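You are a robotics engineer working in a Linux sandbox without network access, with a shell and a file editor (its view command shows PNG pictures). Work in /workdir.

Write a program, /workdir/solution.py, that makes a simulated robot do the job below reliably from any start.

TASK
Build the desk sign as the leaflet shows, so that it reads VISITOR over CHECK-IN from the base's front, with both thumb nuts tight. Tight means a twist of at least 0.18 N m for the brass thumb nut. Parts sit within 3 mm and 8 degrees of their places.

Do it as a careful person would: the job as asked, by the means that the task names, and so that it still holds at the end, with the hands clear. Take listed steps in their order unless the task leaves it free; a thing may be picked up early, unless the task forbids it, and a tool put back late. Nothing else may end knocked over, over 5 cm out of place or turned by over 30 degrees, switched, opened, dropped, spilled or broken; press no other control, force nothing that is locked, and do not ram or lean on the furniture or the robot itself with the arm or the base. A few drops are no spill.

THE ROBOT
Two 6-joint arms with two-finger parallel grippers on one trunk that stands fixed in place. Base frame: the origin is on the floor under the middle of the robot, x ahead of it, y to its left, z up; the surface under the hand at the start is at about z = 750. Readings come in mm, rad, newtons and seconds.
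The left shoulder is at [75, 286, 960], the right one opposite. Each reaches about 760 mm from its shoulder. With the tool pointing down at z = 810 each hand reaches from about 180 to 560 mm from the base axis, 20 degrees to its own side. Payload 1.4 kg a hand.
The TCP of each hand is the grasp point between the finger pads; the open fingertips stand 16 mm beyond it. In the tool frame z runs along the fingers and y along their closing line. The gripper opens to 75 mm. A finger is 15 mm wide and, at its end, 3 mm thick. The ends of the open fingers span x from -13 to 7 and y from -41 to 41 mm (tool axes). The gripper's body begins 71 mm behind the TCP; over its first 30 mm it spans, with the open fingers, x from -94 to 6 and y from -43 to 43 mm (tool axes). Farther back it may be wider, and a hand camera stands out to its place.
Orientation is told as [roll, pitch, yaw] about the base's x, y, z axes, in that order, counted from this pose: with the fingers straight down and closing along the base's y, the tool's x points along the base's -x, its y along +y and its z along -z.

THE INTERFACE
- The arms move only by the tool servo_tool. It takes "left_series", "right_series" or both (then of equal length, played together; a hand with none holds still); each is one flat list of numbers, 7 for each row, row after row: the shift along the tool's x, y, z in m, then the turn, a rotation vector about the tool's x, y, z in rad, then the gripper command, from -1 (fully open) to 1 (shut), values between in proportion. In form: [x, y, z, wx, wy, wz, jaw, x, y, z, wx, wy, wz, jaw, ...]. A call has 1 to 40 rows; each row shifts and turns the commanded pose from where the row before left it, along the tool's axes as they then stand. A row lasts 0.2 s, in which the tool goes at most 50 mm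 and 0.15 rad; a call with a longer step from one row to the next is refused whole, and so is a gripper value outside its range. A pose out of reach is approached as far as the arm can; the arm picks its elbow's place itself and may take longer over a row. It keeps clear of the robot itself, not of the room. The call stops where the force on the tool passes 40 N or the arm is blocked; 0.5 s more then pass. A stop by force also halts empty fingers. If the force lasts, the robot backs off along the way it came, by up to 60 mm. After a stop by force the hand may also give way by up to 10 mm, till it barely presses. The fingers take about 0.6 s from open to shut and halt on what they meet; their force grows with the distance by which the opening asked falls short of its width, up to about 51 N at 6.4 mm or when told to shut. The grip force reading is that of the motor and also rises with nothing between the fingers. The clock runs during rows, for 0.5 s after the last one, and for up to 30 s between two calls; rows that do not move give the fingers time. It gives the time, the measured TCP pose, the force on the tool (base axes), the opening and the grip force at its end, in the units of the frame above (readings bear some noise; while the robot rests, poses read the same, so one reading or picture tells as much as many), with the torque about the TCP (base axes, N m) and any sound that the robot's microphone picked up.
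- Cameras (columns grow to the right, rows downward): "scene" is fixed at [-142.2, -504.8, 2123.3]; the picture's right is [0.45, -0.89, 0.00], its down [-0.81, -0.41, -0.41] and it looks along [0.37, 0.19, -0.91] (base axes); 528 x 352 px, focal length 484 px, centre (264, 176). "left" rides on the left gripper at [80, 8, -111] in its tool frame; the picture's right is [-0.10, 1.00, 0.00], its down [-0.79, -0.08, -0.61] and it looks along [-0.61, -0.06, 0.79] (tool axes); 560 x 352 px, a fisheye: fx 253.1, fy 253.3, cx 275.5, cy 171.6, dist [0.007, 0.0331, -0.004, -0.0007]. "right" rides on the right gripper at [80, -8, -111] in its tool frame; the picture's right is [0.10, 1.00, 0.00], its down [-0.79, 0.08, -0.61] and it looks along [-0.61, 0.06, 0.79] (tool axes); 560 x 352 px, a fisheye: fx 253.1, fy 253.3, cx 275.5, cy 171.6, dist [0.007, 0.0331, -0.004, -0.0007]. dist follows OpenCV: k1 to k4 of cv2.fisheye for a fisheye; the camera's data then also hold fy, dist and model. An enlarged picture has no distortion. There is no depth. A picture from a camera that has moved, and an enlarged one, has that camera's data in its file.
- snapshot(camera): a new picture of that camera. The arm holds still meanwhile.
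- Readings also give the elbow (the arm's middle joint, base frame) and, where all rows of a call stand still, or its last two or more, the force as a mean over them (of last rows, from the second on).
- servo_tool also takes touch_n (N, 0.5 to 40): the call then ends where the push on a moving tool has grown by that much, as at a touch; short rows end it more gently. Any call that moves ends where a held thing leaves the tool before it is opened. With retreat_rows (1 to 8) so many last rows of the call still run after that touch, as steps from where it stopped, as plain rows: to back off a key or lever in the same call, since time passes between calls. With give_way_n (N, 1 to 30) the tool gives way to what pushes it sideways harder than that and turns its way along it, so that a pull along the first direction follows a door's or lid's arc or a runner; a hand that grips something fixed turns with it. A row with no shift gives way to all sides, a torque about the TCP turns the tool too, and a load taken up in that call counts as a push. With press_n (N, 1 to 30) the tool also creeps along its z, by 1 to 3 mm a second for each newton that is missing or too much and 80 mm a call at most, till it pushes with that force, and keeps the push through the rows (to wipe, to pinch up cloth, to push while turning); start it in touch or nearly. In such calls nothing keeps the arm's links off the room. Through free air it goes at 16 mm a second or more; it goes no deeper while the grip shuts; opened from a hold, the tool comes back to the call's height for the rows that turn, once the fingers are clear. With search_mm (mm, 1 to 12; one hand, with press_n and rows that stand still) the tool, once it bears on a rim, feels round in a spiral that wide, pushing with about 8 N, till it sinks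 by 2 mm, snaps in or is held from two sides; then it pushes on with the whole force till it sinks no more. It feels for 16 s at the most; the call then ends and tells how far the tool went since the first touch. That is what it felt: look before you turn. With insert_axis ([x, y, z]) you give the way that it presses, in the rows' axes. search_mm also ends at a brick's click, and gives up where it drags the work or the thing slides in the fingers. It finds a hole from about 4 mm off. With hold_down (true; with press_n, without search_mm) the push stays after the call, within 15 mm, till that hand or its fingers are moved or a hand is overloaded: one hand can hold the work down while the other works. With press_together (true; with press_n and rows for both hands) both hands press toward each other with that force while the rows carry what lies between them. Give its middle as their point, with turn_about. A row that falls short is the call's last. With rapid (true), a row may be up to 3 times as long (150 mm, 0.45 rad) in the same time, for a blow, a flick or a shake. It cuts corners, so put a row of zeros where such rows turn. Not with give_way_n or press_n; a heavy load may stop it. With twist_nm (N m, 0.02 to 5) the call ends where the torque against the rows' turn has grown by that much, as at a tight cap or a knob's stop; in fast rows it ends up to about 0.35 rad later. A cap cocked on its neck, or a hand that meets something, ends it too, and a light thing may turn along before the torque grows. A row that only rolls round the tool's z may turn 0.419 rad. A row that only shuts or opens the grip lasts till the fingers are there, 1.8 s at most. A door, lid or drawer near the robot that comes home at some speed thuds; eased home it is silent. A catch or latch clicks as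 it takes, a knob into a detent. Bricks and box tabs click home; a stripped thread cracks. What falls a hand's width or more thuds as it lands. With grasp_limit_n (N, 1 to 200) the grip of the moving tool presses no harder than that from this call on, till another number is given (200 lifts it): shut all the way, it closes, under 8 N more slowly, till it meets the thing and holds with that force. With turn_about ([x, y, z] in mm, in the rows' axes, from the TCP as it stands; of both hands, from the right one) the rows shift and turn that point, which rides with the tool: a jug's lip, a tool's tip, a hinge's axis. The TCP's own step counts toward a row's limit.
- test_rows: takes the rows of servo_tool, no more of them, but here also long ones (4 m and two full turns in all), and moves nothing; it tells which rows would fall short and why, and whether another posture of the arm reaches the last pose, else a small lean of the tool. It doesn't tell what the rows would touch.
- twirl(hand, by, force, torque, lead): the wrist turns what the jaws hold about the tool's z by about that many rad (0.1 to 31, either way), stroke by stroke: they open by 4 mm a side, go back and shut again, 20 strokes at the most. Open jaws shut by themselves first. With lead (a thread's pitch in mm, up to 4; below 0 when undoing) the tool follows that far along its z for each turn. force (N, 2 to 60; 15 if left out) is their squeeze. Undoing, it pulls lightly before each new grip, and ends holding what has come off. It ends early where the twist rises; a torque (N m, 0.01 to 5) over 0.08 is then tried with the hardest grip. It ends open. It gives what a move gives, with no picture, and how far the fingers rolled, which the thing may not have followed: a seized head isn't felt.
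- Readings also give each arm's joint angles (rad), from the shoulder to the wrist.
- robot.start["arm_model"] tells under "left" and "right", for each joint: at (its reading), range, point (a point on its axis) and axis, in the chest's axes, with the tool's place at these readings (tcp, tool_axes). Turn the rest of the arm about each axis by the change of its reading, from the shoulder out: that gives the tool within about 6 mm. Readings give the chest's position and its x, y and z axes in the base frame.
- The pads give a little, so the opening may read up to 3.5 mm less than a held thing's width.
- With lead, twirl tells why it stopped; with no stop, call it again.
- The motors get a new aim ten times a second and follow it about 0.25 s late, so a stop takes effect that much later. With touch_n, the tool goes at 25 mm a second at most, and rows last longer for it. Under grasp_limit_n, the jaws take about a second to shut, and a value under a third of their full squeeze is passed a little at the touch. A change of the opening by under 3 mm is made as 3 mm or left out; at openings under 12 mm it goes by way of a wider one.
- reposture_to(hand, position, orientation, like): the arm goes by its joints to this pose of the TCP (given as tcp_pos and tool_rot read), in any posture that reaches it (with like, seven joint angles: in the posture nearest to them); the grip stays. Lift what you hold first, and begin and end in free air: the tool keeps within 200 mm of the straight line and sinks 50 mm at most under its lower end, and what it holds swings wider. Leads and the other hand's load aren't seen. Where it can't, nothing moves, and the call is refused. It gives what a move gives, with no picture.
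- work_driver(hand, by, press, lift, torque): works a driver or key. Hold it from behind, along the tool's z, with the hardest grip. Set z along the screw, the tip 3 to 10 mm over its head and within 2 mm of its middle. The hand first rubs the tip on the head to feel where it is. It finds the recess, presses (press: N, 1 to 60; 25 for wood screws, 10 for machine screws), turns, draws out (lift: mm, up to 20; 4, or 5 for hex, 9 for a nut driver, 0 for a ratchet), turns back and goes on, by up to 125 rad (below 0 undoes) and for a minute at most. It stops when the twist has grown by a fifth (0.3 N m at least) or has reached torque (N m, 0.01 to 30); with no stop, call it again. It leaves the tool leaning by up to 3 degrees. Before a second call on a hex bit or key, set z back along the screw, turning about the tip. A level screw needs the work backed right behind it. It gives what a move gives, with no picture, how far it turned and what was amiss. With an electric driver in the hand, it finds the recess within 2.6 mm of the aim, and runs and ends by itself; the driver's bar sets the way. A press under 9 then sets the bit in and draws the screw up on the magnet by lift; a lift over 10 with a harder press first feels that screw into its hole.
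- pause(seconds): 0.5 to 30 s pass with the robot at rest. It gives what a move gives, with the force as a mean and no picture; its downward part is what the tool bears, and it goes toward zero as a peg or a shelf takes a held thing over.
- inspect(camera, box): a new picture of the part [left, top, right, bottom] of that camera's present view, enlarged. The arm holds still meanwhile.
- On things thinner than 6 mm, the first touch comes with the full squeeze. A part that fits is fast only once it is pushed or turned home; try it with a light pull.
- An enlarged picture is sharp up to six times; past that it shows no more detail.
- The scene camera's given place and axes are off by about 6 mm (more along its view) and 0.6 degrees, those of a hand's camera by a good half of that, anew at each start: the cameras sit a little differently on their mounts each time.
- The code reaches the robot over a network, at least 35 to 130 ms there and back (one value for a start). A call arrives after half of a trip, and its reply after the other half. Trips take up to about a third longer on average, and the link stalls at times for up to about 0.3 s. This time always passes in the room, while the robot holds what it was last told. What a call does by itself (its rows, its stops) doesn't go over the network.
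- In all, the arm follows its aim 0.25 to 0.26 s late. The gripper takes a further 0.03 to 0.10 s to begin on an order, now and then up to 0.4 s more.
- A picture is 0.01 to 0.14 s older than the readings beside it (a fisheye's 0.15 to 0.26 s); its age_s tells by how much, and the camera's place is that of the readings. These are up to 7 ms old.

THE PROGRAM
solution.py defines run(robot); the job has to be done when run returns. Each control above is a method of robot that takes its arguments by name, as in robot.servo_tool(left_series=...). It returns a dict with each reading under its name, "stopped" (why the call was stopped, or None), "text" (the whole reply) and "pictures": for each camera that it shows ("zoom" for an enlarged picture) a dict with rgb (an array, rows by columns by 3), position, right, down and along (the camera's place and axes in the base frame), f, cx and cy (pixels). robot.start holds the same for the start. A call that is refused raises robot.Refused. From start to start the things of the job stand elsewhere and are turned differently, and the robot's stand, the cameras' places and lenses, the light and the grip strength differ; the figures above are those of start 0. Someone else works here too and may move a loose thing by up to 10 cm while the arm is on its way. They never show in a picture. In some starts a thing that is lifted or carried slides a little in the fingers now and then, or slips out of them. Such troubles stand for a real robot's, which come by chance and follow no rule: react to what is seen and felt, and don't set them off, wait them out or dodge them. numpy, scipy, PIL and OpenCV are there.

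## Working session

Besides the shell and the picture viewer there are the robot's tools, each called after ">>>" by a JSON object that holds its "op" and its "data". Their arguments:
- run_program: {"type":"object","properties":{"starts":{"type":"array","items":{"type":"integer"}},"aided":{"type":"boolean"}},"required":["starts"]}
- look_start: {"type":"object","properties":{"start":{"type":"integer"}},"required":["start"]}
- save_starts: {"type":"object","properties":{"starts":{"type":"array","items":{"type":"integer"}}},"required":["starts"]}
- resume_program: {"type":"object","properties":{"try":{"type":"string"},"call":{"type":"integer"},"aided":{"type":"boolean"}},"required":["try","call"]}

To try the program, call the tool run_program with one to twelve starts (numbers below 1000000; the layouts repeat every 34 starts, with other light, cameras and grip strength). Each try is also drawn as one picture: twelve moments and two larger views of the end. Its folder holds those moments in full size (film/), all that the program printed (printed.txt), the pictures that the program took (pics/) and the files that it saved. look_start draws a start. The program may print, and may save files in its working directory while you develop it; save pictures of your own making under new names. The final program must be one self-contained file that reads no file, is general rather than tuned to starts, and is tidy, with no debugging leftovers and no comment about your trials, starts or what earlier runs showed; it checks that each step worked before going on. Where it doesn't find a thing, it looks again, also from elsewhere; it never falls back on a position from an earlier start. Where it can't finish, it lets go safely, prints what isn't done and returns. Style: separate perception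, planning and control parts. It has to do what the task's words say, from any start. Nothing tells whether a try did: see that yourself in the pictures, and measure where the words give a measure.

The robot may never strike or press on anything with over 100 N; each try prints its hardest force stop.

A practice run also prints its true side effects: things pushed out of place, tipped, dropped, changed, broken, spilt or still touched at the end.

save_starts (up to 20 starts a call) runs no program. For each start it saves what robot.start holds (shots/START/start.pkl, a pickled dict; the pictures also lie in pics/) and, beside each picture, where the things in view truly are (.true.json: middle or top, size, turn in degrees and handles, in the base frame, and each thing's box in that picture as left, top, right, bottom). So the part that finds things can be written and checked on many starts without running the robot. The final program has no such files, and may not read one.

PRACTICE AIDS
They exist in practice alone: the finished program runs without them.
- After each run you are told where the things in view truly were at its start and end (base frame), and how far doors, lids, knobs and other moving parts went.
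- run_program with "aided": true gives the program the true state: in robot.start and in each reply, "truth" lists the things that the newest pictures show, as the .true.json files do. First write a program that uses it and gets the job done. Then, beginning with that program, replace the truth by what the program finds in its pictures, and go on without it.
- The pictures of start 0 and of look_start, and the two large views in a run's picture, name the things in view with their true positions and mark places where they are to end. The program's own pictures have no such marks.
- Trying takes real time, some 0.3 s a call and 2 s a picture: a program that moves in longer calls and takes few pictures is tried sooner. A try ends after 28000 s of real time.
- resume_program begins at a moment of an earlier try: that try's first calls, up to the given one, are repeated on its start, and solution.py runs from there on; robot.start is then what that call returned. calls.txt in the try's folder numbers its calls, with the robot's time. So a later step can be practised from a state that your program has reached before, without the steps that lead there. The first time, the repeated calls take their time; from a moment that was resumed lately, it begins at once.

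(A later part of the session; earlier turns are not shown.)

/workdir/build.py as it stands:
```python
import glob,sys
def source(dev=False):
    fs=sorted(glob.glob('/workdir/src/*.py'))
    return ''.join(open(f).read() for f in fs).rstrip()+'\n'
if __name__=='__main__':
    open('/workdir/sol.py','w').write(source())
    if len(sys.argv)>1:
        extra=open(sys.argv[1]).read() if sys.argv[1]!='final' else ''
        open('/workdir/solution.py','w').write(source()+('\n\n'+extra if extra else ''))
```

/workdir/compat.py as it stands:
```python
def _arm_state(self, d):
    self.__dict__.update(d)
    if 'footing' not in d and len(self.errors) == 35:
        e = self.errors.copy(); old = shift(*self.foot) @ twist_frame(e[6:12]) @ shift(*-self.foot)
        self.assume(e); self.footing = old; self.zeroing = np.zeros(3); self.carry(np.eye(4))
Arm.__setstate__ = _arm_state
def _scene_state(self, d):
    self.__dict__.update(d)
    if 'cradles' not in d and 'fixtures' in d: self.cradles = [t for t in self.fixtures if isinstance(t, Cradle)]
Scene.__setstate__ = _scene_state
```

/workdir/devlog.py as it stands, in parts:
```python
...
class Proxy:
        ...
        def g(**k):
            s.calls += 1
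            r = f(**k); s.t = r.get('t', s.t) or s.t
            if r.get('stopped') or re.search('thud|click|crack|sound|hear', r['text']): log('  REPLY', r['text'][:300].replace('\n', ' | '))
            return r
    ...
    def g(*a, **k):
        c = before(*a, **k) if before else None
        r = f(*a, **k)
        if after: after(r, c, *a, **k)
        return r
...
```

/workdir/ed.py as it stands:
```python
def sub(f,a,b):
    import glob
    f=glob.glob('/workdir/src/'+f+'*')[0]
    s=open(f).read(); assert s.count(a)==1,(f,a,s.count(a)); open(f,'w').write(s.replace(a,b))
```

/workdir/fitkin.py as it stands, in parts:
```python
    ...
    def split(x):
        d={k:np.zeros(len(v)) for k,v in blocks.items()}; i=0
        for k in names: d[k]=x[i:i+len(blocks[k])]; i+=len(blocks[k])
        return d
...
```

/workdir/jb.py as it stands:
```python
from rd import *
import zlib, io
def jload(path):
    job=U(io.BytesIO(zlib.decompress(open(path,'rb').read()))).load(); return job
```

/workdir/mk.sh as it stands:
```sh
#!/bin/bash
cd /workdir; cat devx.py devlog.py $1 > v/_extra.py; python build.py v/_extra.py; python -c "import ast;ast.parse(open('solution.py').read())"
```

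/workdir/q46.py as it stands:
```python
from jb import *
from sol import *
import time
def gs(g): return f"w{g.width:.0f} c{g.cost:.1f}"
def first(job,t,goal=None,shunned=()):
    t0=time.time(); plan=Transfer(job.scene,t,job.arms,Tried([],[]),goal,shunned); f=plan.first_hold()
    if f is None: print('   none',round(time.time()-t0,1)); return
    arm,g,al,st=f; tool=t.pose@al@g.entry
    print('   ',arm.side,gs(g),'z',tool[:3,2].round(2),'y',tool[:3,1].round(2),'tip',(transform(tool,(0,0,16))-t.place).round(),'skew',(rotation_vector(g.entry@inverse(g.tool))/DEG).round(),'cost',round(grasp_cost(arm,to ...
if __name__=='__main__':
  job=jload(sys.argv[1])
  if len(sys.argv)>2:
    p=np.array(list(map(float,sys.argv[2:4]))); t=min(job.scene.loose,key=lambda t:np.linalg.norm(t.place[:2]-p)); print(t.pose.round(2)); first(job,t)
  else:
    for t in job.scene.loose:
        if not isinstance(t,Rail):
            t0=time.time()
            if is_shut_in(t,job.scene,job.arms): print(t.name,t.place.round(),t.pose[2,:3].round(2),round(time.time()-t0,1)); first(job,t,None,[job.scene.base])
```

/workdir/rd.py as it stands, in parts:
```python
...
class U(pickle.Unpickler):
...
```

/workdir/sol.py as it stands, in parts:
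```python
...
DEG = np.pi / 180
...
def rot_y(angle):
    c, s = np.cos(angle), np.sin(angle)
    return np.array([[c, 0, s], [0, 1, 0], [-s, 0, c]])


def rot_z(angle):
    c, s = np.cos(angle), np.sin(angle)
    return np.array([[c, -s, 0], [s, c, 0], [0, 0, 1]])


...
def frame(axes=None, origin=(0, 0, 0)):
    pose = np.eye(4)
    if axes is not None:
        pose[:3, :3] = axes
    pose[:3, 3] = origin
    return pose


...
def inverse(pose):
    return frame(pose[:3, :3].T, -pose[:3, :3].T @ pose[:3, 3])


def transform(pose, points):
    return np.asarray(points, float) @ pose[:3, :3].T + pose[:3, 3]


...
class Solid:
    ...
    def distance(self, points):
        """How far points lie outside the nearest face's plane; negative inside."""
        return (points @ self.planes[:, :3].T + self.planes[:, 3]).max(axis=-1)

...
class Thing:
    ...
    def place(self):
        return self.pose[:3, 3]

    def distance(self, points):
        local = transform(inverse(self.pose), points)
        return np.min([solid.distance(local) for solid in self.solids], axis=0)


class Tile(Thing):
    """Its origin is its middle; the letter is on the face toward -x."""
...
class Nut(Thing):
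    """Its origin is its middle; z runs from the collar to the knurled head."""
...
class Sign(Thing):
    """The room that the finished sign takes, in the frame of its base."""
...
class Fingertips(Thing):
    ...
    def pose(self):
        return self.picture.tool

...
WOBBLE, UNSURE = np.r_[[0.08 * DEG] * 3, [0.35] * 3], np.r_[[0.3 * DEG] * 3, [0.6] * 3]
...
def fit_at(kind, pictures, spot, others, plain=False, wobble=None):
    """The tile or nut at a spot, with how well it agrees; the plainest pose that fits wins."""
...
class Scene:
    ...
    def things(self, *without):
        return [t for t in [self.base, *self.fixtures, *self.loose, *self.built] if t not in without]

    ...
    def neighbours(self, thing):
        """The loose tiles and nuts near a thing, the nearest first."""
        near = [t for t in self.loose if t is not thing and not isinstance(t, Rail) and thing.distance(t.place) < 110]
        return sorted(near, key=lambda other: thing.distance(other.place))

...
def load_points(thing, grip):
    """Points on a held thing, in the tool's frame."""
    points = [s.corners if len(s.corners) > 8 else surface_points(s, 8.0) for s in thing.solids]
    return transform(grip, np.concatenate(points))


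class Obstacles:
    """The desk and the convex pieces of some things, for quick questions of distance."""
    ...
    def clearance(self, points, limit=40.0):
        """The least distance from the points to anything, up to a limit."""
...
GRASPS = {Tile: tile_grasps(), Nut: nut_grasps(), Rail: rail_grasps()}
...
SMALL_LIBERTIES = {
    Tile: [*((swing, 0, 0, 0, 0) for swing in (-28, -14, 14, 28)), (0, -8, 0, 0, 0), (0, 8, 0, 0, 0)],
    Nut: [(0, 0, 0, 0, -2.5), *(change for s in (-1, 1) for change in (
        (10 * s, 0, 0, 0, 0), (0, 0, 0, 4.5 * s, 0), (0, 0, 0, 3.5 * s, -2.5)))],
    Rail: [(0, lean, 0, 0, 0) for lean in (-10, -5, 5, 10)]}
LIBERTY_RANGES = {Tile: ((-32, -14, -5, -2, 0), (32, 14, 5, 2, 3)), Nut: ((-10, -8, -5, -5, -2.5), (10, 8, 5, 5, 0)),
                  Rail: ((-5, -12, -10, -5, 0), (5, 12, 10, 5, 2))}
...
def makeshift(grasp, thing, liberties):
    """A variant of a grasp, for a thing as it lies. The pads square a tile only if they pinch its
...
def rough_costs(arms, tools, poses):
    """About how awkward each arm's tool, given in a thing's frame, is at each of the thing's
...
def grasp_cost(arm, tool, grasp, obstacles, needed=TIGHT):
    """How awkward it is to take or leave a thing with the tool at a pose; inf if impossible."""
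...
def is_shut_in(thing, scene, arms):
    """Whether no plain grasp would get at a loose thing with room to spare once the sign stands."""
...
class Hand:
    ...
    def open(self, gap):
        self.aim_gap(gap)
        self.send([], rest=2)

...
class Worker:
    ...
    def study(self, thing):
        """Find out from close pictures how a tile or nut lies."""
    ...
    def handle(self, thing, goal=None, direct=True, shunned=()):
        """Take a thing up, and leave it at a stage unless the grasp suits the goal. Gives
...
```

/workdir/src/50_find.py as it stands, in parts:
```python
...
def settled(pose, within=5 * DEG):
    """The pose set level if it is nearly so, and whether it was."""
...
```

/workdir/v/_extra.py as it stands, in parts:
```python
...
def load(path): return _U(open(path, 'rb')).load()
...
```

```bash
cd /workdir && ls runs/04[01]*/k*_study.pkl | wc -l; ls runs/03[6-9]*/k*_study.pkl | wc -l; sed -n '/^def keep/,/^$/p' devlog.py; cat rd.py; cat src/45_adjust.py | sed -n '/^def refine/,$p'; grep -n "^FREE\|^LEVEL\|^ON_LEVEL\|^UNSURE" src/*.py; grep -h "study" runs/04[01]*/log.txt | awk '{print $4, $NF}' | sed 's/@.* / /' | awk '{k=$1" "substr($2,1,3); c[k]++} END{for(k in c) print k,c[k]}' | sort
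```

```text
97
12
def keep(tag, *things):
    for p in things:
        if isinstance(p, Picture): p.masks = {}
    import io; b = io.BytesIO(); _P(b).dump(things); open(f'k{PX[0].calls:04d}_{tag}.pkl', 'wb').write(b.getvalue())
def _fih(thing, grip, picture, others):
    keep('hand', thing, grip, picture, others)
    try:
        r = _fih0(thing, grip, picture, others); fit = agreement([picture.sight(thing, 1, others)]); d = deg6(difference(grip, r))
        log(f'  in hand fit {fit:.2f} (tool axes)', d.round(1))
        if fit < .7 or np.abs(d).max() > 3: dbg(picture, [thing], 'hand')
        return r
    except Trouble:
        dbg(picture, [thing], 'hand'); raise
_fih0 = find_in_hand; find_in_hand = _fih
NREF = [0]
wrap(globals(), 'refine', lambda *a, **k: NREF.__setitem__(0, NREF[0] + 1))
def _seen(r, c, self, thing, host, picture, **w): log(f'  as_seen fit {FIT[0]:.2f} guide {NREF[0]-c}', deg6(difference(thing.pose, r)).round(1)[2:])
wrap(Scene, 'expected', lambda *a, **k: NREF[0], _seen)
def _rise(r, c, self, thing, point, host, picture):
    keep('rise', self, thing, point, host, picture)
    log(f'  rise {nm(thing)} {r:.1f} fit {FIT[0]:.2f}')
    if abs(r) > 1.5 or FIT[0] < .6 or not isinstance(thing, Tile): dbg(picture, [thing, host], 'rise')
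wrap(Scene, 'rise', None, _rise)
def _sits(r, c, self, thing, host, picture):
    log(f'  sits {nm(thing)} {r} {OFF[0]}')
    if not r: keep('sits', self, thing, host, picture); dbg(picture, [thing, host], 'sits')
OFF = [0]
wrap(globals(), 'letter_offset', None, lambda r, *a: OFF.__setitem__(0, r))
wrap(Scene, 'sits', None, _sits)
wrap(Scene, 'find_sign', lambda s, p: (keep('sign', s, *p), s.base.pose)[1], lambda r, c, s, p: log(' SIGN', deg6(difference(c, s.base.pose)).round(1)))
wrap(Worker, 'lay_down', lambda s, h: log(' LAY DOWN'))
wrap(globals(), 'read_face', None, lambda r, c, tile, picture, others: log('  read', nm(tile), r))
wrap(Worker, 'study', lambda s, t: t.pose, lambda r, c, s, t: log('  study', nm(t), pz(c), '->', pz(t.pose), f'fit {FIT[0]:.2f}'))
wrap(Worker, 'pick', lambda s, h, t, g: log(' pick', h.side, nm(t), pz(t.pose), gs(g)), lambda r, c, s, h, t, g: log(f'  held gap {h.gap}'))
wrap(Worker, 'set_down', None, lambda r, c, s, h, p, st=None: log(' set down', nm(p.thing), pz(p.thing.pose)))
wrap(Worker, 'search', lambda s, k, p=None: log(' search', k.__name__, p), lambda r, c, s, *a: log(' now', [nm(t) for t in s.scene.loose]))
wrap(Scene, 'update', lambda s, p: keep('update', s, *p))
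wrap(globals(), 'fit_at', lambda k, p, s, o, plain=False, wobble=None: keep('study', k, s, o, *p) if len(p) < 4 and p and p[0].distortion is None else None, lambda r, *a, **k: FIT.__setitem__(0, r[0]))
wrap(Hand, 'trim', None, lambda r, c, h, g, *a: log(f'   trim {r:.1f}', a) if r > max(1.5, a[0] if a else 0) else None)
wrap(Worker, 'survey', lambda s: log(' survey'))
wrap(Worker, 'get_bearings', None, lambda r, c, s: log('scene', '\n   '.join(f'{type(t).__name__} {pz(t.pose)}' for t in s.scene.things())))
wrap(Seating, 'push', None, lambda r, c, s, *a, **k: log('  seat', a[-1][2], 'W' * (len(a[-1]) > 3), s.felt().round(1)))
wrap(Seating, 'touch_down', None, lambda r, c, s: log('  touched', s.felt().round(1), 'side', s.slot.side))
wrap(Mounting, 'push', None, lambda r, c, s, *a, **k: log('  mount', s.felt().ravel().round(1), 'gap', s.hand.gap))
wrap(Threading, 'push', None, lambda r, c, s, *a: log('  thread', s.felt().round(1), 'gap', s.hand.gap, 'M', s.hand.twist, len(a[1])))
wrap(Screwing, 'turn', None, lambda r, c, s, y: log(f'  turn {s.yaw/DEG:.1f} (aim {y[-1]/DEG:.1f}) M {s.hand.twist} gap {s.hand.gap} at', (s.hand.tool[:3, 3] - s.tip).round(1)))
wrap(Screwing, 'tighten', lambda s: log(' tighten', np.round(s.friction, 2)), lambda r, c, s: log(' tight', r))
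def save(job, path):
    robots = [h.__dict__.pop('robot') for h in job.hands.values()]
    readings = [h.reading for h in job.hands.values()]
    for h in job.hands.values(): h.reading = {k: v for k, v in h.reading.items() if k != 'pictures'}; h.lens.masks = {}
    steps = job.__dict__.pop('steps')
    rgbs = [h.lens.rgb for h in job.hands.values()]
    for h in job.hands.values(): h.lens.rgb = np.zeros_like(h.lens.rgb)
    import io; b = io.BytesIO(); _P(b).dump(job); open(path, 'wb').write(zlib.compress(b.getvalue(), 1))
    job.steps = steps
    for h, r, d, rgb in zip(job.hands.values(), robots, readings, rgbs): h.robot, h.reading, h.lens.rgb = r, d, rgb
def restore(path, robot):
    import io; job = _U(io.BytesIO(zlib.decompress(open(path, 'rb').read()))).load()
    for h in job.hands.values(): h.robot = robot
    keep = dict(job.__dict__); wi = Worker.__init__; Worker.__init__ = lambda s, r: None
    Job.__init__(job, robot); Worker.__init__ = wi; job.__dict__.update(keep); job.__dict__.setdefault('stuck_with', None); job.__dict__.setdefault('tried', Tried([], []))
    return job
def _step(name):
    def before(s, *a):
        log('STEP', name, *a); save(s, f'job{PX[0].calls:04d}.pkl')
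    wrap(Job, name, before)
    f = getattr(Job, name)
    def g(*a):
        try: return f(*a)
        except Trouble: raise
        except Exception: log('ERROR', traceback.format_exc()); print(traceback.format_exc()[-400:]); raise
    setattr(Job, name, g)
for _name in ('put_tile', 'put_rail', 'start_nut', 'tighten_nut', 'recover'): _step(_name)
def begin(robot, resume=None):
    PX[0] = Proxy(robot, int(re.search(r'job(\d+)', resume).group(1)) if resume else 0)
    return restore(resume, PX[0]) if resume else Job(PX[0])
from off import *
import glob
import sol as S
exec(open("/workdir/compat.py").read())
class U(pickle.Unpickler):
    def find_class(s,m,n): return getattr(sol,n) if hasattr(sol,n) and m in('sol','__main__','solution') else super().find_class(m,n)
    def persistent_load(s,n): return getattr(sol,n)
def sload(s):
    return U(open(sorted(glob.glob(f'runs/*_start{s}/survey*.pkl'))[-1],'rb')).load()
def tletter(s,place):
    T=[t for t in truth(s%34) if 'tile' in t['name']]; t=min(T,key=lambda t:np.linalg.norm(place-t['centre']))
    if np.linalg.norm(place-t['centre'])>18: return None,None
    return ('-' if 'dash' in t['name'] else t['name'].split()[1].upper()),t
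if __name__=='__main__':
    ims=[]
    for s in map(int,sys.argv[1:]):
        D=sload(s); sc=D['scene']
        for t,pose,p in D['reads']:
            seen=Tile(pose); f=refine(seen,[p],sc.things(t),(4,2),np.r_[[1*DEG]*3,2.,2.,1.]); v,d=face_view(p,seen.pose,sc.things(t))
            im=np.zeros((200,130,3),'u1')
            if v is not None:
                sco=sorted((cv2.matchTemplate(np.rot90(v,2*tu).copy(),glyph(l),cv2.TM_CCOEFF_NORMED).max(),l,tu) for l in STROKES for tu in range(1+(l not in SAME_UPSIDE_DOWN)))
                w=cv2.resize(np.clip(v*220/np.percentile(v,99),0,255).astype('u1'),None,fx=2,fy=2); im[:w.shape[0],:w.shape[1]]=w[...,None]
                cv2.putText(im,f'{sco[-1][1]}{sco[-1][0]:.2f} {sco[-2][1]}{sco[-2][0]:.2f}',(0,170),0,.45,(0,255,255)); cv2.putText(im,f'{tletter(s,t.place)[0]} d{d:.1f} m{marking(v):.2f}',(0,190),0,.45,(0,255,255))
            else: cv2.putText(im,f'{tletter(s,t.place)[0]} none',(0,190),0,.45,(0,255,255))
            ims.append(im)
    mont(ims,'v/a.png',11)
def refine(thing, pictures, others, reaches, spread=FREE, far=520.0, wobble=None):
    """Fit a thing's pose to its edges in pictures whose poses stay; gives the agreement."""
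    pictures = [copy.copy(p) for p in pictures if np.linalg.norm(p.eye - thing.place) < far]
    expected, sightings = thing.pose, []
    for reach in reaches:
        sightings = [p.sight(thing, reach, others) for p in pictures]
        adjust(sightings, {thing: (expected, spread)}, wobble=wobble, rounds=3, tolerance=max(1.5, reach))
    return agreement(sightings)


def sight_fingers(arm, pictures):
    """Fit the camera's mount to the fingers, which stay dark while all else changes."""
    picture = copy.copy(pictures[0])
    picture.rgb = np.sort([p.rgb for p in pictures], axis=0)[-2]
    for reach in (9, 5, 2.5, 1.5):
        sighting = picture.sight(Fingertips(picture), reach)
        adjust([sighting], {}, [arm], tolerance=max(1.5, 2 * reach))
    for other in pictures:
        other.update()
    return sighting


def tile_spots(picture):
    """Middles of the blue patches that have a tile's size, as pixels."""
    count, labels, stats, middles = cv2.connectedComponentsWithStats(picture.mask("blue"))
    cut = np.bincount(labels[picture.mask("open") == 0], minlength=count) > 0
    distance = np.linalg.norm(picture.on_level(middles, SPOT_HEIGHT) - picture.eye, axis=1)
    area = stats[:, cv2.CC_STAT_AREA] * (distance / picture.focal[0])**2
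    return middles[~cut & (distance < 520) & (area > 250) & (area < 2200)]


def align_roughly(arm, pictures):
    """Fit an arm's errors so that the tiles fall on the same spots in all its pictures."""
    spots = [tile_spots(p) for p in pictures]
    owner = np.concatenate([np.full(len(s), i) for i, s in enumerate(spots)])
    responses = [p.pose[:3, :3] @ arm.camera_response(p.joints, p.preload).reshape(2, 3, -1)
                 for p in pictures]
    free = np.ones(len(Arm.SPREAD), bool)
    free[Arm.MOUNT] = False
    rise = np.zeros(len(owner))
    for width in (22, 18, 15, 12, 10, 8, 6, 5, 4, 4, 3, 3):
        places, slopes, leans = [], [], []
        for picture, pixels, (turn, move) in zip(pictures, spots, responses):
            rays = picture.on_level(pixels, SPOT_HEIGHT) - picture.eye
            motion = move + np.cross(turn.T, rays[:, None]).transpose(0, 2, 1)
            motion -= (rays / rays[:, 2:])[:, :, None] * motion[:, 2:]
            places.append((picture.eye + rays)[:, :2])
            slopes.append(motion[:, :2] * free)
            leans.append(SPOT_SPREAD * rays[:, :2] / rays[:, 2:])
        places, slopes, leans = map(np.concatenate, (places, slopes, leans))
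        lifted = places + leans * rise[:, None]
        first, second = cKDTree(lifted).query_pairs(3 * width, output_type="ndarray").T
        weights = np.exp(-((lifted[first] - lifted[second])**2).sum(1) / (2 * width**2))
        weights *= owner[first] != owner[second]
        links = coo_matrix((weights > 0.3, (first, second)), (len(owner),) * 2).toarray()
        count, group = connected_components(links, directed=False)
        slopes = np.concatenate([slopes, leans[:, :, None] * np.eye(count)[group][:, None]], axis=2)
        slopes = slopes[first] - slopes[second]
        weighted = (slopes * weights[:, None, None] / (3 * width**2)).reshape(-1, slopes.shape[2]).T
        matrix = np.eye(len(weighted)) + weighted @ slopes.reshape(-1, len(weighted))
        gradient = np.r_[free * (arm.errors - Arm.TYPICAL) / Arm.SPREAD, np.zeros(count)]
        step = -np.linalg.solve(matrix, gradient + weighted @ (places[first] - places[second]).ravel())
        arm.assume(arm.errors + step[:len(free)] * Arm.SPREAD)
        rise = step[len(free):][group]
        for picture in pictures:
            picture.update()
src/45_adjust.py:8:FREE = np.r_[[30 * DEG] * 3, [30.0] * 3]
src/45_adjust.py:9:LEVEL = np.r_[1e-5, 1e-5, 30 * DEG, 30.0, 30.0, 10.0]
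src/45_adjust.py:10:ON_LEVEL, LEANING = np.r_[LEVEL[:5], 1e-3], np.r_[8 * DEG, 8 * DEG, LEVEL[2:]]
Nut 0.5 3
Nut 0.6 4
Nut 0.7 3
Nut 0.8 46
Nut 0.9 1
Tile 0.6 4
Tile 0.7 7
Tile 0.8 18
Tile 0.9 8
TileV 0.9 1
a run 1
a sta 2
```

```bash
cd /workdir && cat > q47.py <<'E'
from rd import *
from sol import *
import time
only=sys.argv[1:]
for f in sorted(glob.glob('runs/04[01]*/k*_study.pkl')):
    if only and not any(o in f for o in only): continue
    k,s,o,*p=U(open(f,'rb')).load(); t0=time.time()
    fit,t=fit_at(k,p,s,o,wobble=UNSURE)
    if only or fit<0.78: print(f[5:],k.__name__,len(p),f'{fit:.2f}',t and t.place.round(1),t and t.pose[:3,2].round(2),f'{time.time()-t0:.1f}s',flush=True)
E
time python q47.py
```

```text
040_start68/k0668_study.pkl Nut 3 0.77 [ 293.9 -543.5  769.9] [ 0. -0.  1.] 1.5s
040_start70/k0522_study.pkl Tile 3 0.67 [ 346.8 -641.4  770.9] [-0.  0.  1.] 1.1s
040_start73/k0595_study.pkl Tile 3 0.77 [ 535.8 -356.1  771.9] [ 0. -0.  1.] 1.4s
040_start79/k0235_study.pkl Tile 3 0.69 [ 542.5 -440.   769.9] [ 0. -0.  1.] 1.1s
040_start81/k0133_study.pkl Tile 1 0.67 [ 646.8 -368.2  773.3] [0. 0. 1.] 0.9s
040_start86/k0660_study.pkl Nut 3 0.71 [ 388.8 -465.9  777.2] [-0.22  0.02 -0.97] 1.5s
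040_start91/k0659_study.pkl Nut 3 0.62 [ 415.2 -289.1  760.9] [-0.07  1.   -0.01] 1.8s
041_start101/k0232_study.pkl Tile 2 0.68 [ 547.9 -619.1  772.6] [-0.  0.  1.] 0.8s
041_start101/k0661_study.pkl Tile 3 0.77 [554.6 141.1 772.4] [0. 0. 1.] 1.0s
041_start72/k0763_study.pkl Nut 3 0.00 None None 0.4s
041_start72/k0948_study.pkl Nut 3 0.65 [327.7  29.9 771.6] [ 0. -0.  1.] 1.9s
041_start92/k0742_study.pkl Nut 3 0.00 None None 0.4s
041_start95/k0899_study.pkl Nut 3 0.57 [301.5 -66.4 759.8] [-0.51 -0.43 -0.75] 1.4s
041_start95/k0933_study.pkl Nut 3 0.57 [300.2 -64.9 763. ] [-0.49 -0.53 -0.69] 1.9s
041_start95/k0967_study.pkl Nut 3 0.60 [298.7 -64.5 763.4] [ 0.01 -0.75 -0.66] 1.7s
041_start95/k1011_study.pkl Nut 3 0.56 [296.8 -65.5 764. ] [ 0.43 -0.48 -0.76] 1.9s
041_start95/k1028_study.pkl Nut 3 0.61 [299.1 -64.4 764.4] [ 0.02 -0.74 -0.67] 1.9s
041_start96/k0211_study.pkl Tile 3 0.78 [512.6 134.4 773.8] [-0. -0.  1.] 1.2s
041_start98/k0572_study.pkl Tile 3 0.75 [597.4  68.2 773.4] [ 0. -0.  1.] 1.1s
041_start98/k0794_study.pkl Nut 3 0.71 [430.4  19.  774.1] [-0. -0.  1.] 1.6s
real	1m16.863s
user	1m14.825s
sys	0m0.811s
```

```bash
cd /workdir && python - <<'E'
from ed import sub
sub('50','''             for tilt in (45, 90, 135) for yaw in range(0, 360, 45)] + [rot_y(np.pi)]''','''             for tilt in (25, 50, 90, 130, 160) for yaw in range(0, 360, 45)] + [rot_y(np.pi)]''')
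sub('50','''key=lambda g: -g[0])[:12]''','''key=lambda g: -g[0])[:24]''')
E
python build.py; time python q47.py
```

```text
040_start68/k0668_study.pkl Nut 3 0.77 [ 293.9 -543.5  769.9] [ 0. -0.  1.] 2.5s
040_start70/k0522_study.pkl Tile 3 0.67 [ 346.8 -641.4  770.9] [-0.  0.  1.] 1.0s
040_start73/k0595_study.pkl Tile 3 0.77 [ 535.8 -356.1  771.9] [ 0. -0.  1.] 1.3s
040_start79/k0235_study.pkl Tile 3 0.69 [ 542.5 -440.   769.9] [ 0. -0.  1.] 1.3s
040_start81/k0133_study.pkl Tile 1 0.67 [ 646.8 -368.2  773.3] [0. 0. 1.] 0.8s
041_start101/k0232_study.pkl Tile 2 0.68 [ 547.9 -619.1  772.6] [-0.  0.  1.] 0.8s
041_start101/k0661_study.pkl Tile 3 0.77 [554.6 141.1 772.4] [0. 0. 1.] 0.9s
041_start72/k0763_study.pkl Nut 3 0.00 None None 0.6s
041_start92/k0742_study.pkl Nut 3 0.00 None None 0.5s
041_start96/k0211_study.pkl Tile 3 0.78 [512.6 134.4 773.8] [-0. -0.  1.] 1.2s
041_start98/k0572_study.pkl Tile 3 0.75 [597.4  68.2 773.4] [ 0. -0.  1.] 1.3s
041_start98/k0794_study.pkl Nut 3 0.71 [430.4  19.  774.1] [-0. -0.  1.] 3.4s
real	1m16.010s
user	1m15.043s
sys	0m0.821s
```

```bash
cd /workdir && python q47.py 041_start95 040_start86/k0660 040_start91/k0659 041_start72/k0948; python q46.py runs/041_start95/job0916.pkl 297 -66; python - <<'E'
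from q46 import *
a=jload('runs/041_start95/job0916.pkl'); p=(297,-66)
t0=min(a.scene.loose,key=lambda t:np.linalg.norm(t.place[:2]-p))
job=jload('runs/041_start95/job0046.pkl'); t=min(job.scene.loose,key=lambda t:np.linalg.norm(t.place[:2]-p)); t.pose=t0.pose
print(is_shut_in(t,job.scene,job.arms)); first(job,t,None,[job.scene.base])
E
```

```text
040_start86/k0660_study.pkl Nut 3 0.85 [ 388.7 -466.6  770.5] [0.01 0.02 1.  ] 1.5s
040_start91/k0659_study.pkl Nut 3 0.90 [ 415.3 -289.1  760.4] [-0.07  1.   -0.01] 0.9s
041_start72/k0948_study.pkl Nut 3 0.83 [327.1  29.8 770.7] [0.03 0.03 1.  ] 1.0s
041_start95/k0666_study.pkl Tile 3 0.79 [554.5 144.2 773.8] [-0. -0.  1.] 0.7s
041_start95/k0762_study.pkl Nut 3 0.84 [ 274.7 -483.9  770. ] [ 0. -0.  1.] 0.8s
041_start95/k0899_study.pkl Nut 3 0.82 [299.1 -67.  760. ] [ 0.01 -0.3  -0.95] 1.1s
041_start95/k0916_study.pkl Nut 3 0.88 [296.9 -65.9 760.8] [-0.01 -0.28 -0.96] 0.7s
041_start95/k0933_study.pkl Nut 3 0.80 [298.2 -66.5 762.1] [-0.   -0.31 -0.95] 0.7s
041_start95/k0950_study.pkl Nut 3 0.87 [297.  -66.3 760.9] [-0.02 -0.28 -0.96] 0.9s
041_start95/k0967_study.pkl Nut 3 0.83 [298.2 -66.1 761.1] [-0.01 -0.29 -0.96] 0.8s
041_start95/k0994_study.pkl Nut 3 0.80 [298.5 -66.6 761.7] [ 0.01 -0.31 -0.95] 0.9s
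041_start95/k1011_study.pkl Nut 3 0.86 [297.  -67.  760.7] [-0.01 -0.29 -0.96] 0.9s
041_start95/k1028_study.pkl Nut 3 0.83 [298.2 -66.3 761.8] [ 0.   -0.3  -0.95] 0.9s
041_start95/k1063_study.pkl Nut 3 0.83 [299.6 -64.4 761.5] [-0.01 -0.28 -0.96] 1.0s
[[  0.03   1.    -0.01 297.27]
 [  0.96  -0.03  -0.28 -66.01]
 [ -0.28   0.    -0.96 761.11]
 [  0.     0.     0.     1.  ]]
    left w25 c5.1 z [ 0.25 -0.7  -0.67] y [ 0.94  0.34 -0.01] tip [ 1. -2. -2.] skew [-6. -0. -6.] cost 3.7 stage (array([532., 136., 762.]), array([1., 0., 0.])) 8.7
True
    left w25 c7.3 z [ 0.04 -0.73 -0.68] y [1.   0.03 0.03] tip [ 0.  2. -3.] skew [-3. -0. -2.] cost 4.1 stage (array([496., 136., 762.]), array([1., 0., 0.])) 11.4
```

```bash
cd /workdir && cat > q48.py <<'E'
"""coverage: which tier takes a random thing, with and without the sign"""
from q46 import *
def exists(thing, arms, ob, grasps):
    holds=[(a,g) for a in arms for g in grasps if np.isfinite(g.cost)]; poses=thing.pose@np.array(thing.aliases)
    rough=rough_costs([a for a,_ in holds],[g.entry for _,g in holds],poses)
    P=np.argwhere(np.isfinite(rough)); np.random.default_rng(0).shuffle(P)
    return any(grasp_cost(holds[r][0],poses[c]@holds[r][1].entry,holds[r][1],ob)<np.inf for r,c in P)
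def tier(thing,arms,ob):
    G=GRASPS[type(thing)]
    if exists(thing,arms,ob,G): return 0
    if exists(thing,arms,ob,[makeshift(g,thing,l) for g in G for l in SMALL_LIBERTIES[type(thing)]]): return 1
    d=np.random.default_rng(0)
    for k in range(2):
        if exists(thing,arms,ob,[makeshift(g,thing,l) for g in G for l in d.uniform(*LIBERTY_RANGES[type(thing)],(16,5))]): return 2+k
    return 9
if __name__=='__main__':
  job=jload(sys.argv[1]); sc=job.scene; kind=sys.argv[2]; N=int(sys.argv[3]); rng=np.random.default_rng(int(sys.argv[4]) if len(sys.argv)>4 else 0)
  fixed=[*sc.fixtures,sc.base]; ob0=Obstacles(fixed); ob1=Obstacles([*fixed,Sign(sc.base.pose)]); print(sc.base.place.round())
  from collections import Counter
  C=Counter(); n=0
  while n<N:
    x,y=rng.uniform((150,-730),(690,390)); yaw=rng.uniform(0,2*np.pi)
    if (x<178 and y>-460) or np.hypot(x-75,abs(y)-286)>735: continue
    if kind=='stand': t=Tile(frame(rot_z(yaw),(x,y,774))); t.stood=True
    elif kind=='lie':
        k=rng.integers(2); t=Tile(frame(rot_z(yaw)@[rot_x,rot_y][k](np.pi/2),(x,y,750+(15,6)[k])))
    else:
        k=rng.integers(3); t=Nut(frame(rot_z(yaw)@rot_y([0,np.pi,np.pi/2][k]),(x,y,750+(8,8,12.7)[k])))
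    if ob0.clearance(transform(t.pose,load_points(t,np.eye(4)))+[0,0,3])<2.9 or min(o.distance(t.place[None]).min() for o in fixed)<(22 if kind!='nut' else 15): continue
    n+=1; a=tier(t,job.arms,ob1); b=tier(t,job.arms,ob0) if a else 0; C[a,b]+=1
    if a>1: print(t.place.round(),round(yaw/DEG),t.pose[2,:3].round(),a,b,flush=True)
  print(sorted(C.items()))
E
(timeout 560 python q48.py runs/041_start97/job0046.pkl stand 250 > v/c1.txt &) ; timeout 560 python q48.py runs/041_start95/job0046.pkl nut 200 > v/c2.txt; sleep 5; cat v/c1.txt v/c2.txt
```

```text
[ 310. -200.  750.]
[ 182. -304.  774.] 155 [0. 0. 1.] 9 1
[ 685. -455.  774.] 15 [0. 0. 1.] 9 9
[ 309. -251.  750.]
[ 178. -277.  763.] 71 [-1.  0.  0.] 9 1
[ 673. -714.  763.] 311 [-1.  0.  0.] 9 9
[ 182. -304.  758.] 155 [0. 0. 1.] 9 0
[ 201. -292.  758.] 27 [-0.  0. -1.] 9 0
[ 242. -291.  758.] 271 [-0.  0. -1.] 2 0
[ 208. -224.  763.] 142 [-1.  0.  0.] 9 0
[ 197. -253.  763.] 143 [-1.  0.  0.] 9 0
[ 657. -702.  758.] 67 [0. 0. 1.] 9 9
[ 191. -305.  763.] 118 [-1.  0.  0.] 9 0
[ 196. -227.  763.] 105 [-1.  0.  0.] 9 0
[((0, 0), 171), ((1, 0), 2), ((1, 1), 17), ((2, 0), 1), ((9, 0), 6), ((9, 1), 1), ((9, 9), 2)]
```

```bash
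cd /workdir && cat v/c1.txt; cat > q49.py <<'E'
from q46 import *
job=jload(sys.argv[1]); p=np.array(list(map(float,sys.argv[2:4]))); t=min(job.scene.loose,key=lambda t:np.linalg.norm(t.place[:2]-p)); ob=Obstacles(job.scene.things(t))
d=np.random.default_rng(0); lo,hi=np.array(LIBERTY_RANGES[type(t)],float)
if len(sys.argv)>4: lo[0],hi[0]=-float(sys.argv[4]),float(sys.argv[4])
R=[]
G=[g for g in GRASPS[type(t)] if (t.pose@g.tool)[2,2]<-0.2]
for arm in job.arms:
    V=[(g,l,makeshift(g,t,l)) for g in G for l in d.uniform(lo,hi,(120,5))]
    rough=rough_costs([arm]*len(V),[v[2].entry for v in V],t.pose[None])[:,0]
    for (g,l,m),r in zip(V,rough):
        if np.isfinite(r) and np.isfinite(m.cost):
            tool=t.pose@m.entry; c=grasp_cost(arm,tool,m,ob)
            if c<np.inf: R.append((m.cost+c,m.cost,c,g.width,l.round(),tool[:3,2].round(2),(transform(tool,(0,0,16))-t.place).round(),round(-transform(inverse(m.tool),(0,0,0))[2]+16,1),arm.side))
R.sort(key=lambda r:r[0]); print(len(R),len(G))
for r in R[:25]: print(*[round(x,1) if isinstance(x,float) else x for x in r])
E
python q49.py runs/041_start100/job0697.pkl 690 -668 42
```

```text
[ 310. -200.  750.]
[ 182. -304.  774.] 155 [0. 0. 1.] 9 1
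[ 685. -455.  774.] 15 [0. 0. 1.] 9 9
[ 671. -690.  774.] 293 [0. 0. 1.] 2 2
[((0, 0), 233), ((1, 0), 8), ((1, 1), 6), ((2, 2), 1), ((9, 1), 1), ((9, 9), 1)]
30 542
12.0 7.7 4.4 12.0 [ 22. -11.   1.   0.   0.] [ 0.56 -0.68 -0.47] [-7.  5. 16.] -14.4 right
12.3 9.1 3.2 12.0 [31. -9.  4.  0.  1.] [ 0.64 -0.57 -0.52] [-7.  3. 16.] -14.4 right
13.1 9.4 3.7 12.0 [29. -9.  0.  0.  1.] [ 0.63 -0.62 -0.46] [-2. -1. 18.] -9.0 right
13.3 8.3 5.0 12.0 [26. -9.  5. -1.  0.] [ 0.58 -0.62 -0.53] [-6.  4. 17.] -15.0 right
13.4 10.1 3.3 12.0 [ 30. -14.   5.  -1.   3.] [ 0.65 -0.56 -0.5 ] [-2. -4. 18.] -8.5 right
13.7 9.9 3.8 12.0 [36. -1.  2. -0.  1.] [ 0.63 -0.57 -0.52] [-4.  4. 17.] -13.3 right
13.7 8.6 5.1 12.0 [27. -5.  2. -1.  0.] [ 0.56 -0.65 -0.51] [-5.  4. 18.] -14.5 right
13.9 9.4 4.4 12.0 [27.  1.  5. -2.  3.] [ 0.56 -0.71 -0.42] [-1.  1. 22.] -10.6 right
13.9 10.0 3.8 12.0 [30. -9.  3. -1.  1.] [ 0.63 -0.59 -0.51] [-2. -2. 20.] -9.6 right
13.9 10.7 3.2 12.0 [ 27. -10.   1.  -1.   2.] [ 0.62 -0.63 -0.47] [-4. -0. 20.] -11.8 right
14.1 9.2 4.8 12.0 [33.  4. -4.  0.  3.] [ 0.6  -0.65 -0.46] [-2.  4. 16.] -10.9 right
14.1 10.1 4.0 12.0 [35. -1.  1. -1.  2.] [ 0.63 -0.59 -0.51] [-3.  3. 17.] -12.4 right
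14.3 10.6 3.6 12.0 [35. -3. -0. -1.  0.] [ 0.65 -0.59 -0.48] [-1. -1. 20.] -9.5 right
14.5 10.7 3.8 12.0 [ 35. -11.   3.  -2.   3.] [ 0.69 -0.52 -0.49] [-5.  1. 16.] -12.1 right
14.6 10.6 4.0 12.0 [36.  2. -4. -0.  3.] [ 0.65 -0.61 -0.45] [ 2. -1. 18.] -6.0 right
14.9 10.8 4.1 12.0 [38.  9. -4. -1.  2.] [ 0.63 -0.62 -0.47] [-1.  4. 17.] -11.4 right
15.1 11.2 3.9 12.0 [39. -6.  1. -1.  3.] [ 0.7  -0.53 -0.48] [ 0. -2. 19.] -7.7 right
15.1 11.3 3.8 12.0 [40. -6.  2. -0.  0.] [ 0.71 -0.5  -0.5 ] [-2. -1. 19.] -10.1 right
15.2 10.4 4.8 12.0 [41.  9.  4. -1.  1.] [ 0.66 -0.6  -0.45] [ 5. -0. 18.] -4.9 right
15.4 11.5 3.9 12.0 [32. -2. -3. -1.  2.] [ 0.63 -0.64 -0.44] [-1. -0. 21.] -9.6 right
15.4 11.5 4.0 12.0 [39. -9.  4.  1.  2.] [ 0.7  -0.49 -0.52] [-2. -2. 17.] -9.1 right
15.6 11.7 3.9 12.0 [ 38. -13.   5.   1.   2.] [ 0.73 -0.47 -0.49] [-3. -3. 17.] -8.9 right
15.9 11.7 4.2 12.0 [35.  1. -4.  0.  1.] [ 0.64 -0.63 -0.44] [-1.  2. 20.] -10.5 right
16.0 12.3 3.7 12.0 [42. 11.  5. -1.  1.] [ 0.66 -0.59 -0.47] [ 1.  4. 21.] -12.0 right
16.1 12.3 3.8 12.0 [38. -1. -2. -0.  2.] [ 0.68 -0.57 -0.47] [-1.  0. 20.] -10.1 right
```

```bash
cd /workdir && python - <<'E'
from ed import sub
sub('95','''        self.passed = {}
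        self.steps = [("finding the parts", self.get_bearings),''','''        self.passed, self.troubles = {}, Counter()
        self.steps = [("finding the parts", self.get_bearings), (self.CLEARING, self.clear_site),''')
sub('95','''    MOST_TROUBLES = 10
''','''    MOST_TROUBLES, CLEARING = 10, "making room"
''')
sub('95','''    def tile_with(self, letter, goal):''','''    def clear_site(self):
        """Move the tiles and nuts that the sign would shut in, unless that keeps failing."""
        for thing in self.scene.neighbours(self.scene.base) * (self.troubles[self.CLEARING] < 4):
            if not settled(thing.pose)[1]:
                self.study(thing)
            if is_shut_in(thing, self.scene, self.arms):
                self.handle(thing, shunned=[self.scene.base])

    def tile_with(self, letter, goal):''')
sub('95','''        troubles, shaken = Counter(), False
''','''        shaken = False
''')
sub('95','''                troubles[name] += 1
                if troubles[name] >= self.MOST_TROUBLES:''','''                self.troubles[name] += 1
                if self.troubles[name] >= self.MOST_TROUBLES:''')
E
python build.py; sed -n '/^def settled/,/^def coloured/p' src/50_find.py; cat > q50.py <<'E'
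from q46 import *
seen={}
for f in sorted(glob.glob('runs/0[34]*/job0046.pkl')):
    seen[int(f.split('start')[1].split('/')[0])%34]=f
for L in range(34):
    if L not in seen: print(L,'-'); continue
    try: job=jload(seen[L])
    except Exception as e: print(L,'err',e); continue
    N=job.scene.neighbours(job.scene.base); print(L,seen[L][5:16],job.scene.base.place[0].round(),len(N),[ (t.name[2:],t.place.round().tolist(),'tilt'*(not settled(t.pose)[1]),is_shut_in(t,job.scene,job.arms)) for t in N if not settled(t.pose)[1] or is_shut_in(t,job.scene,job.arms)],flush=True)
E
python q50.py
```

```text
def settled(pose, within=5 * DEG):
    """The pose set level if it is nearly so, and whether it was."""
    axis = np.abs(pose[2, :3]).argmax()
    upright = pose[:3, axis] * np.sign(pose[2, axis])
    if upright[2] < np.cos(within):
        return pose, False
    turn = unit(np.cross(upright, UP)) * np.arccos(min(upright[2], 1))
    return nudged(pose, np.r_[turn, 0, 0, 0]), True


def coloured_spots(pictures, colour, known, heights):
0 040_start68 310.0 2 []
1 041_start69 409.0 4 [('thumb nut', [363.0, 3.0, 761.0], 'tilt', True)]
2 040_start70 360.0 4 []
3 034_start37 409.0 6 [('thumb nut', [387.0, -8.0, 763.0], 'tilt', True)]
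4 041_start72 359.0 3 []
5 040_start73 360.0 8 []
6 040_start74 310.0 3 [('tile', [222.0, -251.0, 774.0], '', True)]
7 040_start75 409.0 4 []
8 040_start76 360.0 7 []
9 034_start43 309.0 3 [('tile', [199.0, -325.0, 765.0], '', True)]
10 034_start44 409.0 5 []
11 040_start79 360.0 5 []
12 034_start46 310.0 6 [('tile', [196.0, -183.0, 774.0], '', True)]
13 040_start81 359.0 6 []
14 040_start82 309.0 4 [('tile', [202.0, -247.0, 774.0], '', True)]
15 037_start49 309.0 6 []
16 034_start50 360.0 6 [('thumb nut', [324.0, -278.0, 762.0], 'tilt', True), ('thumb nut', [309.0, 103.0, 761.0], 'tilt', False)]
17 034_start51 359.0 4 []
18 040_start86 409.0 7 []
19 034_start53 310.0 4 [('tile', [228.0, -199.0, 774.0], '', True)]
20 034_start54 359.0 6 [('thumb nut', [354.0, 41.0, 763.0], 'tilt', False)]
21 034_start55 359.0 6 [('thumb nut', [369.0, -455.0, 762.0], 'tilt', True)]
22 040_start90 409.0 5 []
23 040_start91 360.0 5 [('thumb nut', [415.0, -290.0, 762.0], 'tilt', False)]
24 041_start92 410.0 4 []
25 041_start93 359.0 4 []
26 041_start94 359.0 6 []
27 041_start95 309.0 6 [('thumb nut', [298.0, -71.0, 762.0], 'tilt', False)]
28 041_start96 310.0 7 [('tile', [229.0, -127.0, 774.0], '', True), ('tile', [227.0, -200.0, 774.0], '', True), ('tile', [200.0, -333.0, 774.0], '', True)]
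29 041_start97 310.0 6 [('tile', [186.0, -322.0, 774.0], '', True)]
30 041_start98 409.0 5 []
31 041_start99 310.0 5 [('thumb nut', [287.0, 103.0, 761.0], 'tilt', True), ('tile', [190.0, -243.0, 774.0], '', True), ('tile', [186.0, -57.0, 774.0], '', True)]
32 041_start10 408.0 4 []
33 041_start10 359.0 5 []
```

```bash
cd /workdir && grep -H "TROUBLE" runs/0[34]*/log.txt | grep -i "rail" | grep -v "put_rail work\|sign is not seen" | sed 's/runs\///; s/\/log.txt: *[0-9.]* / /' | cut -c1-170 | awk '{k=$1; if(c[k]++<3) print}' | head -50; echo; grep -H "TROUBLE" runs/0[34]*/log.txt | grep -i "left the tool\|no longer between" | sed 's/runs\///; s/\/log.txt: *[0-9.]* / /' | cut -c1-220
```

```text
032_start29 #431 TROUBLE there is no place for the slotted rail None < stage_for set_down free_hand recover
032_start3 #497 TROUBLE there is no place for the slotted rail None < stage_for set_down free_hand recover
032_start31 #552 TROUBLE there is no place for the slotted rail None < stage_for set_down free_hand recover
032_start32 #385 TROUBLE there is no place for the slotted rail None < stage_for set_down free_hand recover
032_start39 #385 TROUBLE there is no place for the slotted rail None < stage_for set_down free_hand recover
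034_start35 #378 TROUBLE there is no place for the slotted rail None < stage_for set_down free_hand recover
034_start46 #759 TROUBLE the right arm stopped: stopped in row 5 (right hand): the held thing left the tool; the commanded pose is now the measured one None < send follow
040_start70 #674 TROUBLE the right arm stopped: stopped in row 7 (right hand): the held thing left the tool; the commanded pose is now the measured one None < send follow

032_start3 #502 TROUBLE the right arm stopped: stopped in row 5 (right hand): the held thing left the tool; the commanded pose is now the measured one None < send follow line withdraw release free_hand recover
032_start31 #558 TROUBLE the right arm stopped: stopped in row 3 (right hand): the held thing left the tool; the commanded pose is now the measured one None < send follow _go park travel survey search
034_start46 #759 TROUBLE the right arm stopped: stopped in row 5 (right hand): the held thing left the tool; the commanded pose is now the measured one None < send follow _go travel reach put_rail
037_start49 #821 TROUBLE the right arm stopped: stopped in row 6 (right hand): the held thing left the tool; the commanded pose is now the measured one None < send follow push turn run_down run
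037_start49 #857 TROUBLE the right arm stopped: stopped in row 16 (right hand): the held thing left the tool; the commanded pose is now the measured one None < send follow push turn run_down run
037_start49 #934 TROUBLE the right arm stopped: stopped in row 12 (right hand): the held thing left the tool; the commanded pose is now the measured one None < send follow push turn run_down run
040_start70 #674 TROUBLE the right arm stopped: stopped in row 7 (right hand): the held thing left the tool; the commanded pose is now the measured one None < send follow _go travel reach put_rail
040_start74 #915 TROUBLE the right arm stopped: stopped in row 18 (right hand): the held thing left the tool; the commanded pose is now the measured one None < send follow push turn run_down run tighten_nut
040_start74 #927 TROUBLE the right arm stopped: stopped in row 18 (right hand): the held thing left the tool; the commanded pose is now the measured one None < send follow push turn run_down run tighten_nut
040_start74 #939 TROUBLE the right arm stopped: stopped in row 20 (right hand): the held thing left the tool; the commanded pose is now the measured one None < send follow push turn run_down run tighten_nut
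040_start74 #959 TROUBLE the right arm stopped: stopped in row 14 (right hand): the held thing left the tool; the commanded pose is now the measured one None < send follow push turn run_down run tighten_nut
040_start74 #979 TROUBLE the right arm stopped: stopped in row 13 (right hand): the held thing left the tool; the commanded pose is now the measured one None < send follow push turn run_down run tighten_nut
040_start74 #993 TROUBLE the right arm stopped: stopped in row 8 (right hand): the held thing left the tool; the commanded pose is now the measured one None < send follow push turn run_down run tighten_nut
040_start74 #1016 TROUBLE the right arm stopped: stopped in row 1 (right hand): the held thing left the tool; the commanded pose is now the measured one None < send relax regrip tighten run tighten_nut
040_start81 #889 TROUBLE the left arm stopped: stopped in row 16 (left hand): the held thing left the tool; the commanded pose is now the measured one None < send follow push turn run_down run tighten_nut
040_start81 #902 TROUBLE the left arm stopped: stopped in row 18 (left hand): the held thing left the tool; the commanded pose is now the measured one None < send follow push turn run_down run tighten_nut
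040_start81 #914 TROUBLE the left arm stopped: stopped in row 19 (left hand): the held thing left the tool; the commanded pose is now the measured one None < send follow push turn run_down run tighten_nut
040_start81 #915 TROUBLE the left arm stopped: stopped in row 1 (left hand): the held thing left the tool; the commanded pose is now the measured one None < send relax release free_hand recover
040_start81 #928 TROUBLE the left arm stopped: stopped in row 9 (left hand): the held thing left the tool; the commanded pose is now the measured one None < send follow push turn run_down run tighten_nut
040_start81 #941 TROUBLE the left arm stopped: stopped in row 1 (left hand): the held thing left the tool; the commanded pose is now the measured one None < send follow push turn run_down run tighten_nut
040_start91 #1014 TROUBLE the left arm stopped: stopped in row 19 (left hand): the held thing left the tool; the commanded pose is now the measured one None < send follow push turn run_down run tighten_nut
040_start91 #1041 TROUBLE the left arm stopped: stopped in row 17 (left hand): the held thing left the tool; the commanded pose is now the measured one None < send follow push turn run_down run tighten_nut
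040_start91 #1061 TROUBLE the left arm stopped: stopped in row 15 (left hand): the held thing left the tool; the commanded pose is now the measured one None < send follow push turn run_down run tighten_nut
```

```bash
cd /workdir && grep -n "wrap(Job\|for _name" devlog.py e8.py | cut -c1-160; sed -i "s/for _name in ('put_tile', 'put_rail', 'start_nut', 'tighten_nut', 'recover')/for _name in ('clear_site', 'put_tile', 'put_rail', 'start_nut', 'tighten_nut', 'recover')/" devlog.py && ./mk.sh e8.py
```

```text
devlog.py:120:    wrap(Job, name, before)
devlog.py:127:for _name in ('put_tile', 'put_rail', 'start_nut', 'tighten_nut', 'recover'): _step(_name)
e8.py:14:    for name in ('put_tile', 'put_rail', 'start_nut', 'tighten_nut'): wrap(Job, name, check)
e8.py:18:    wrap(Job, 'recover', count)
```

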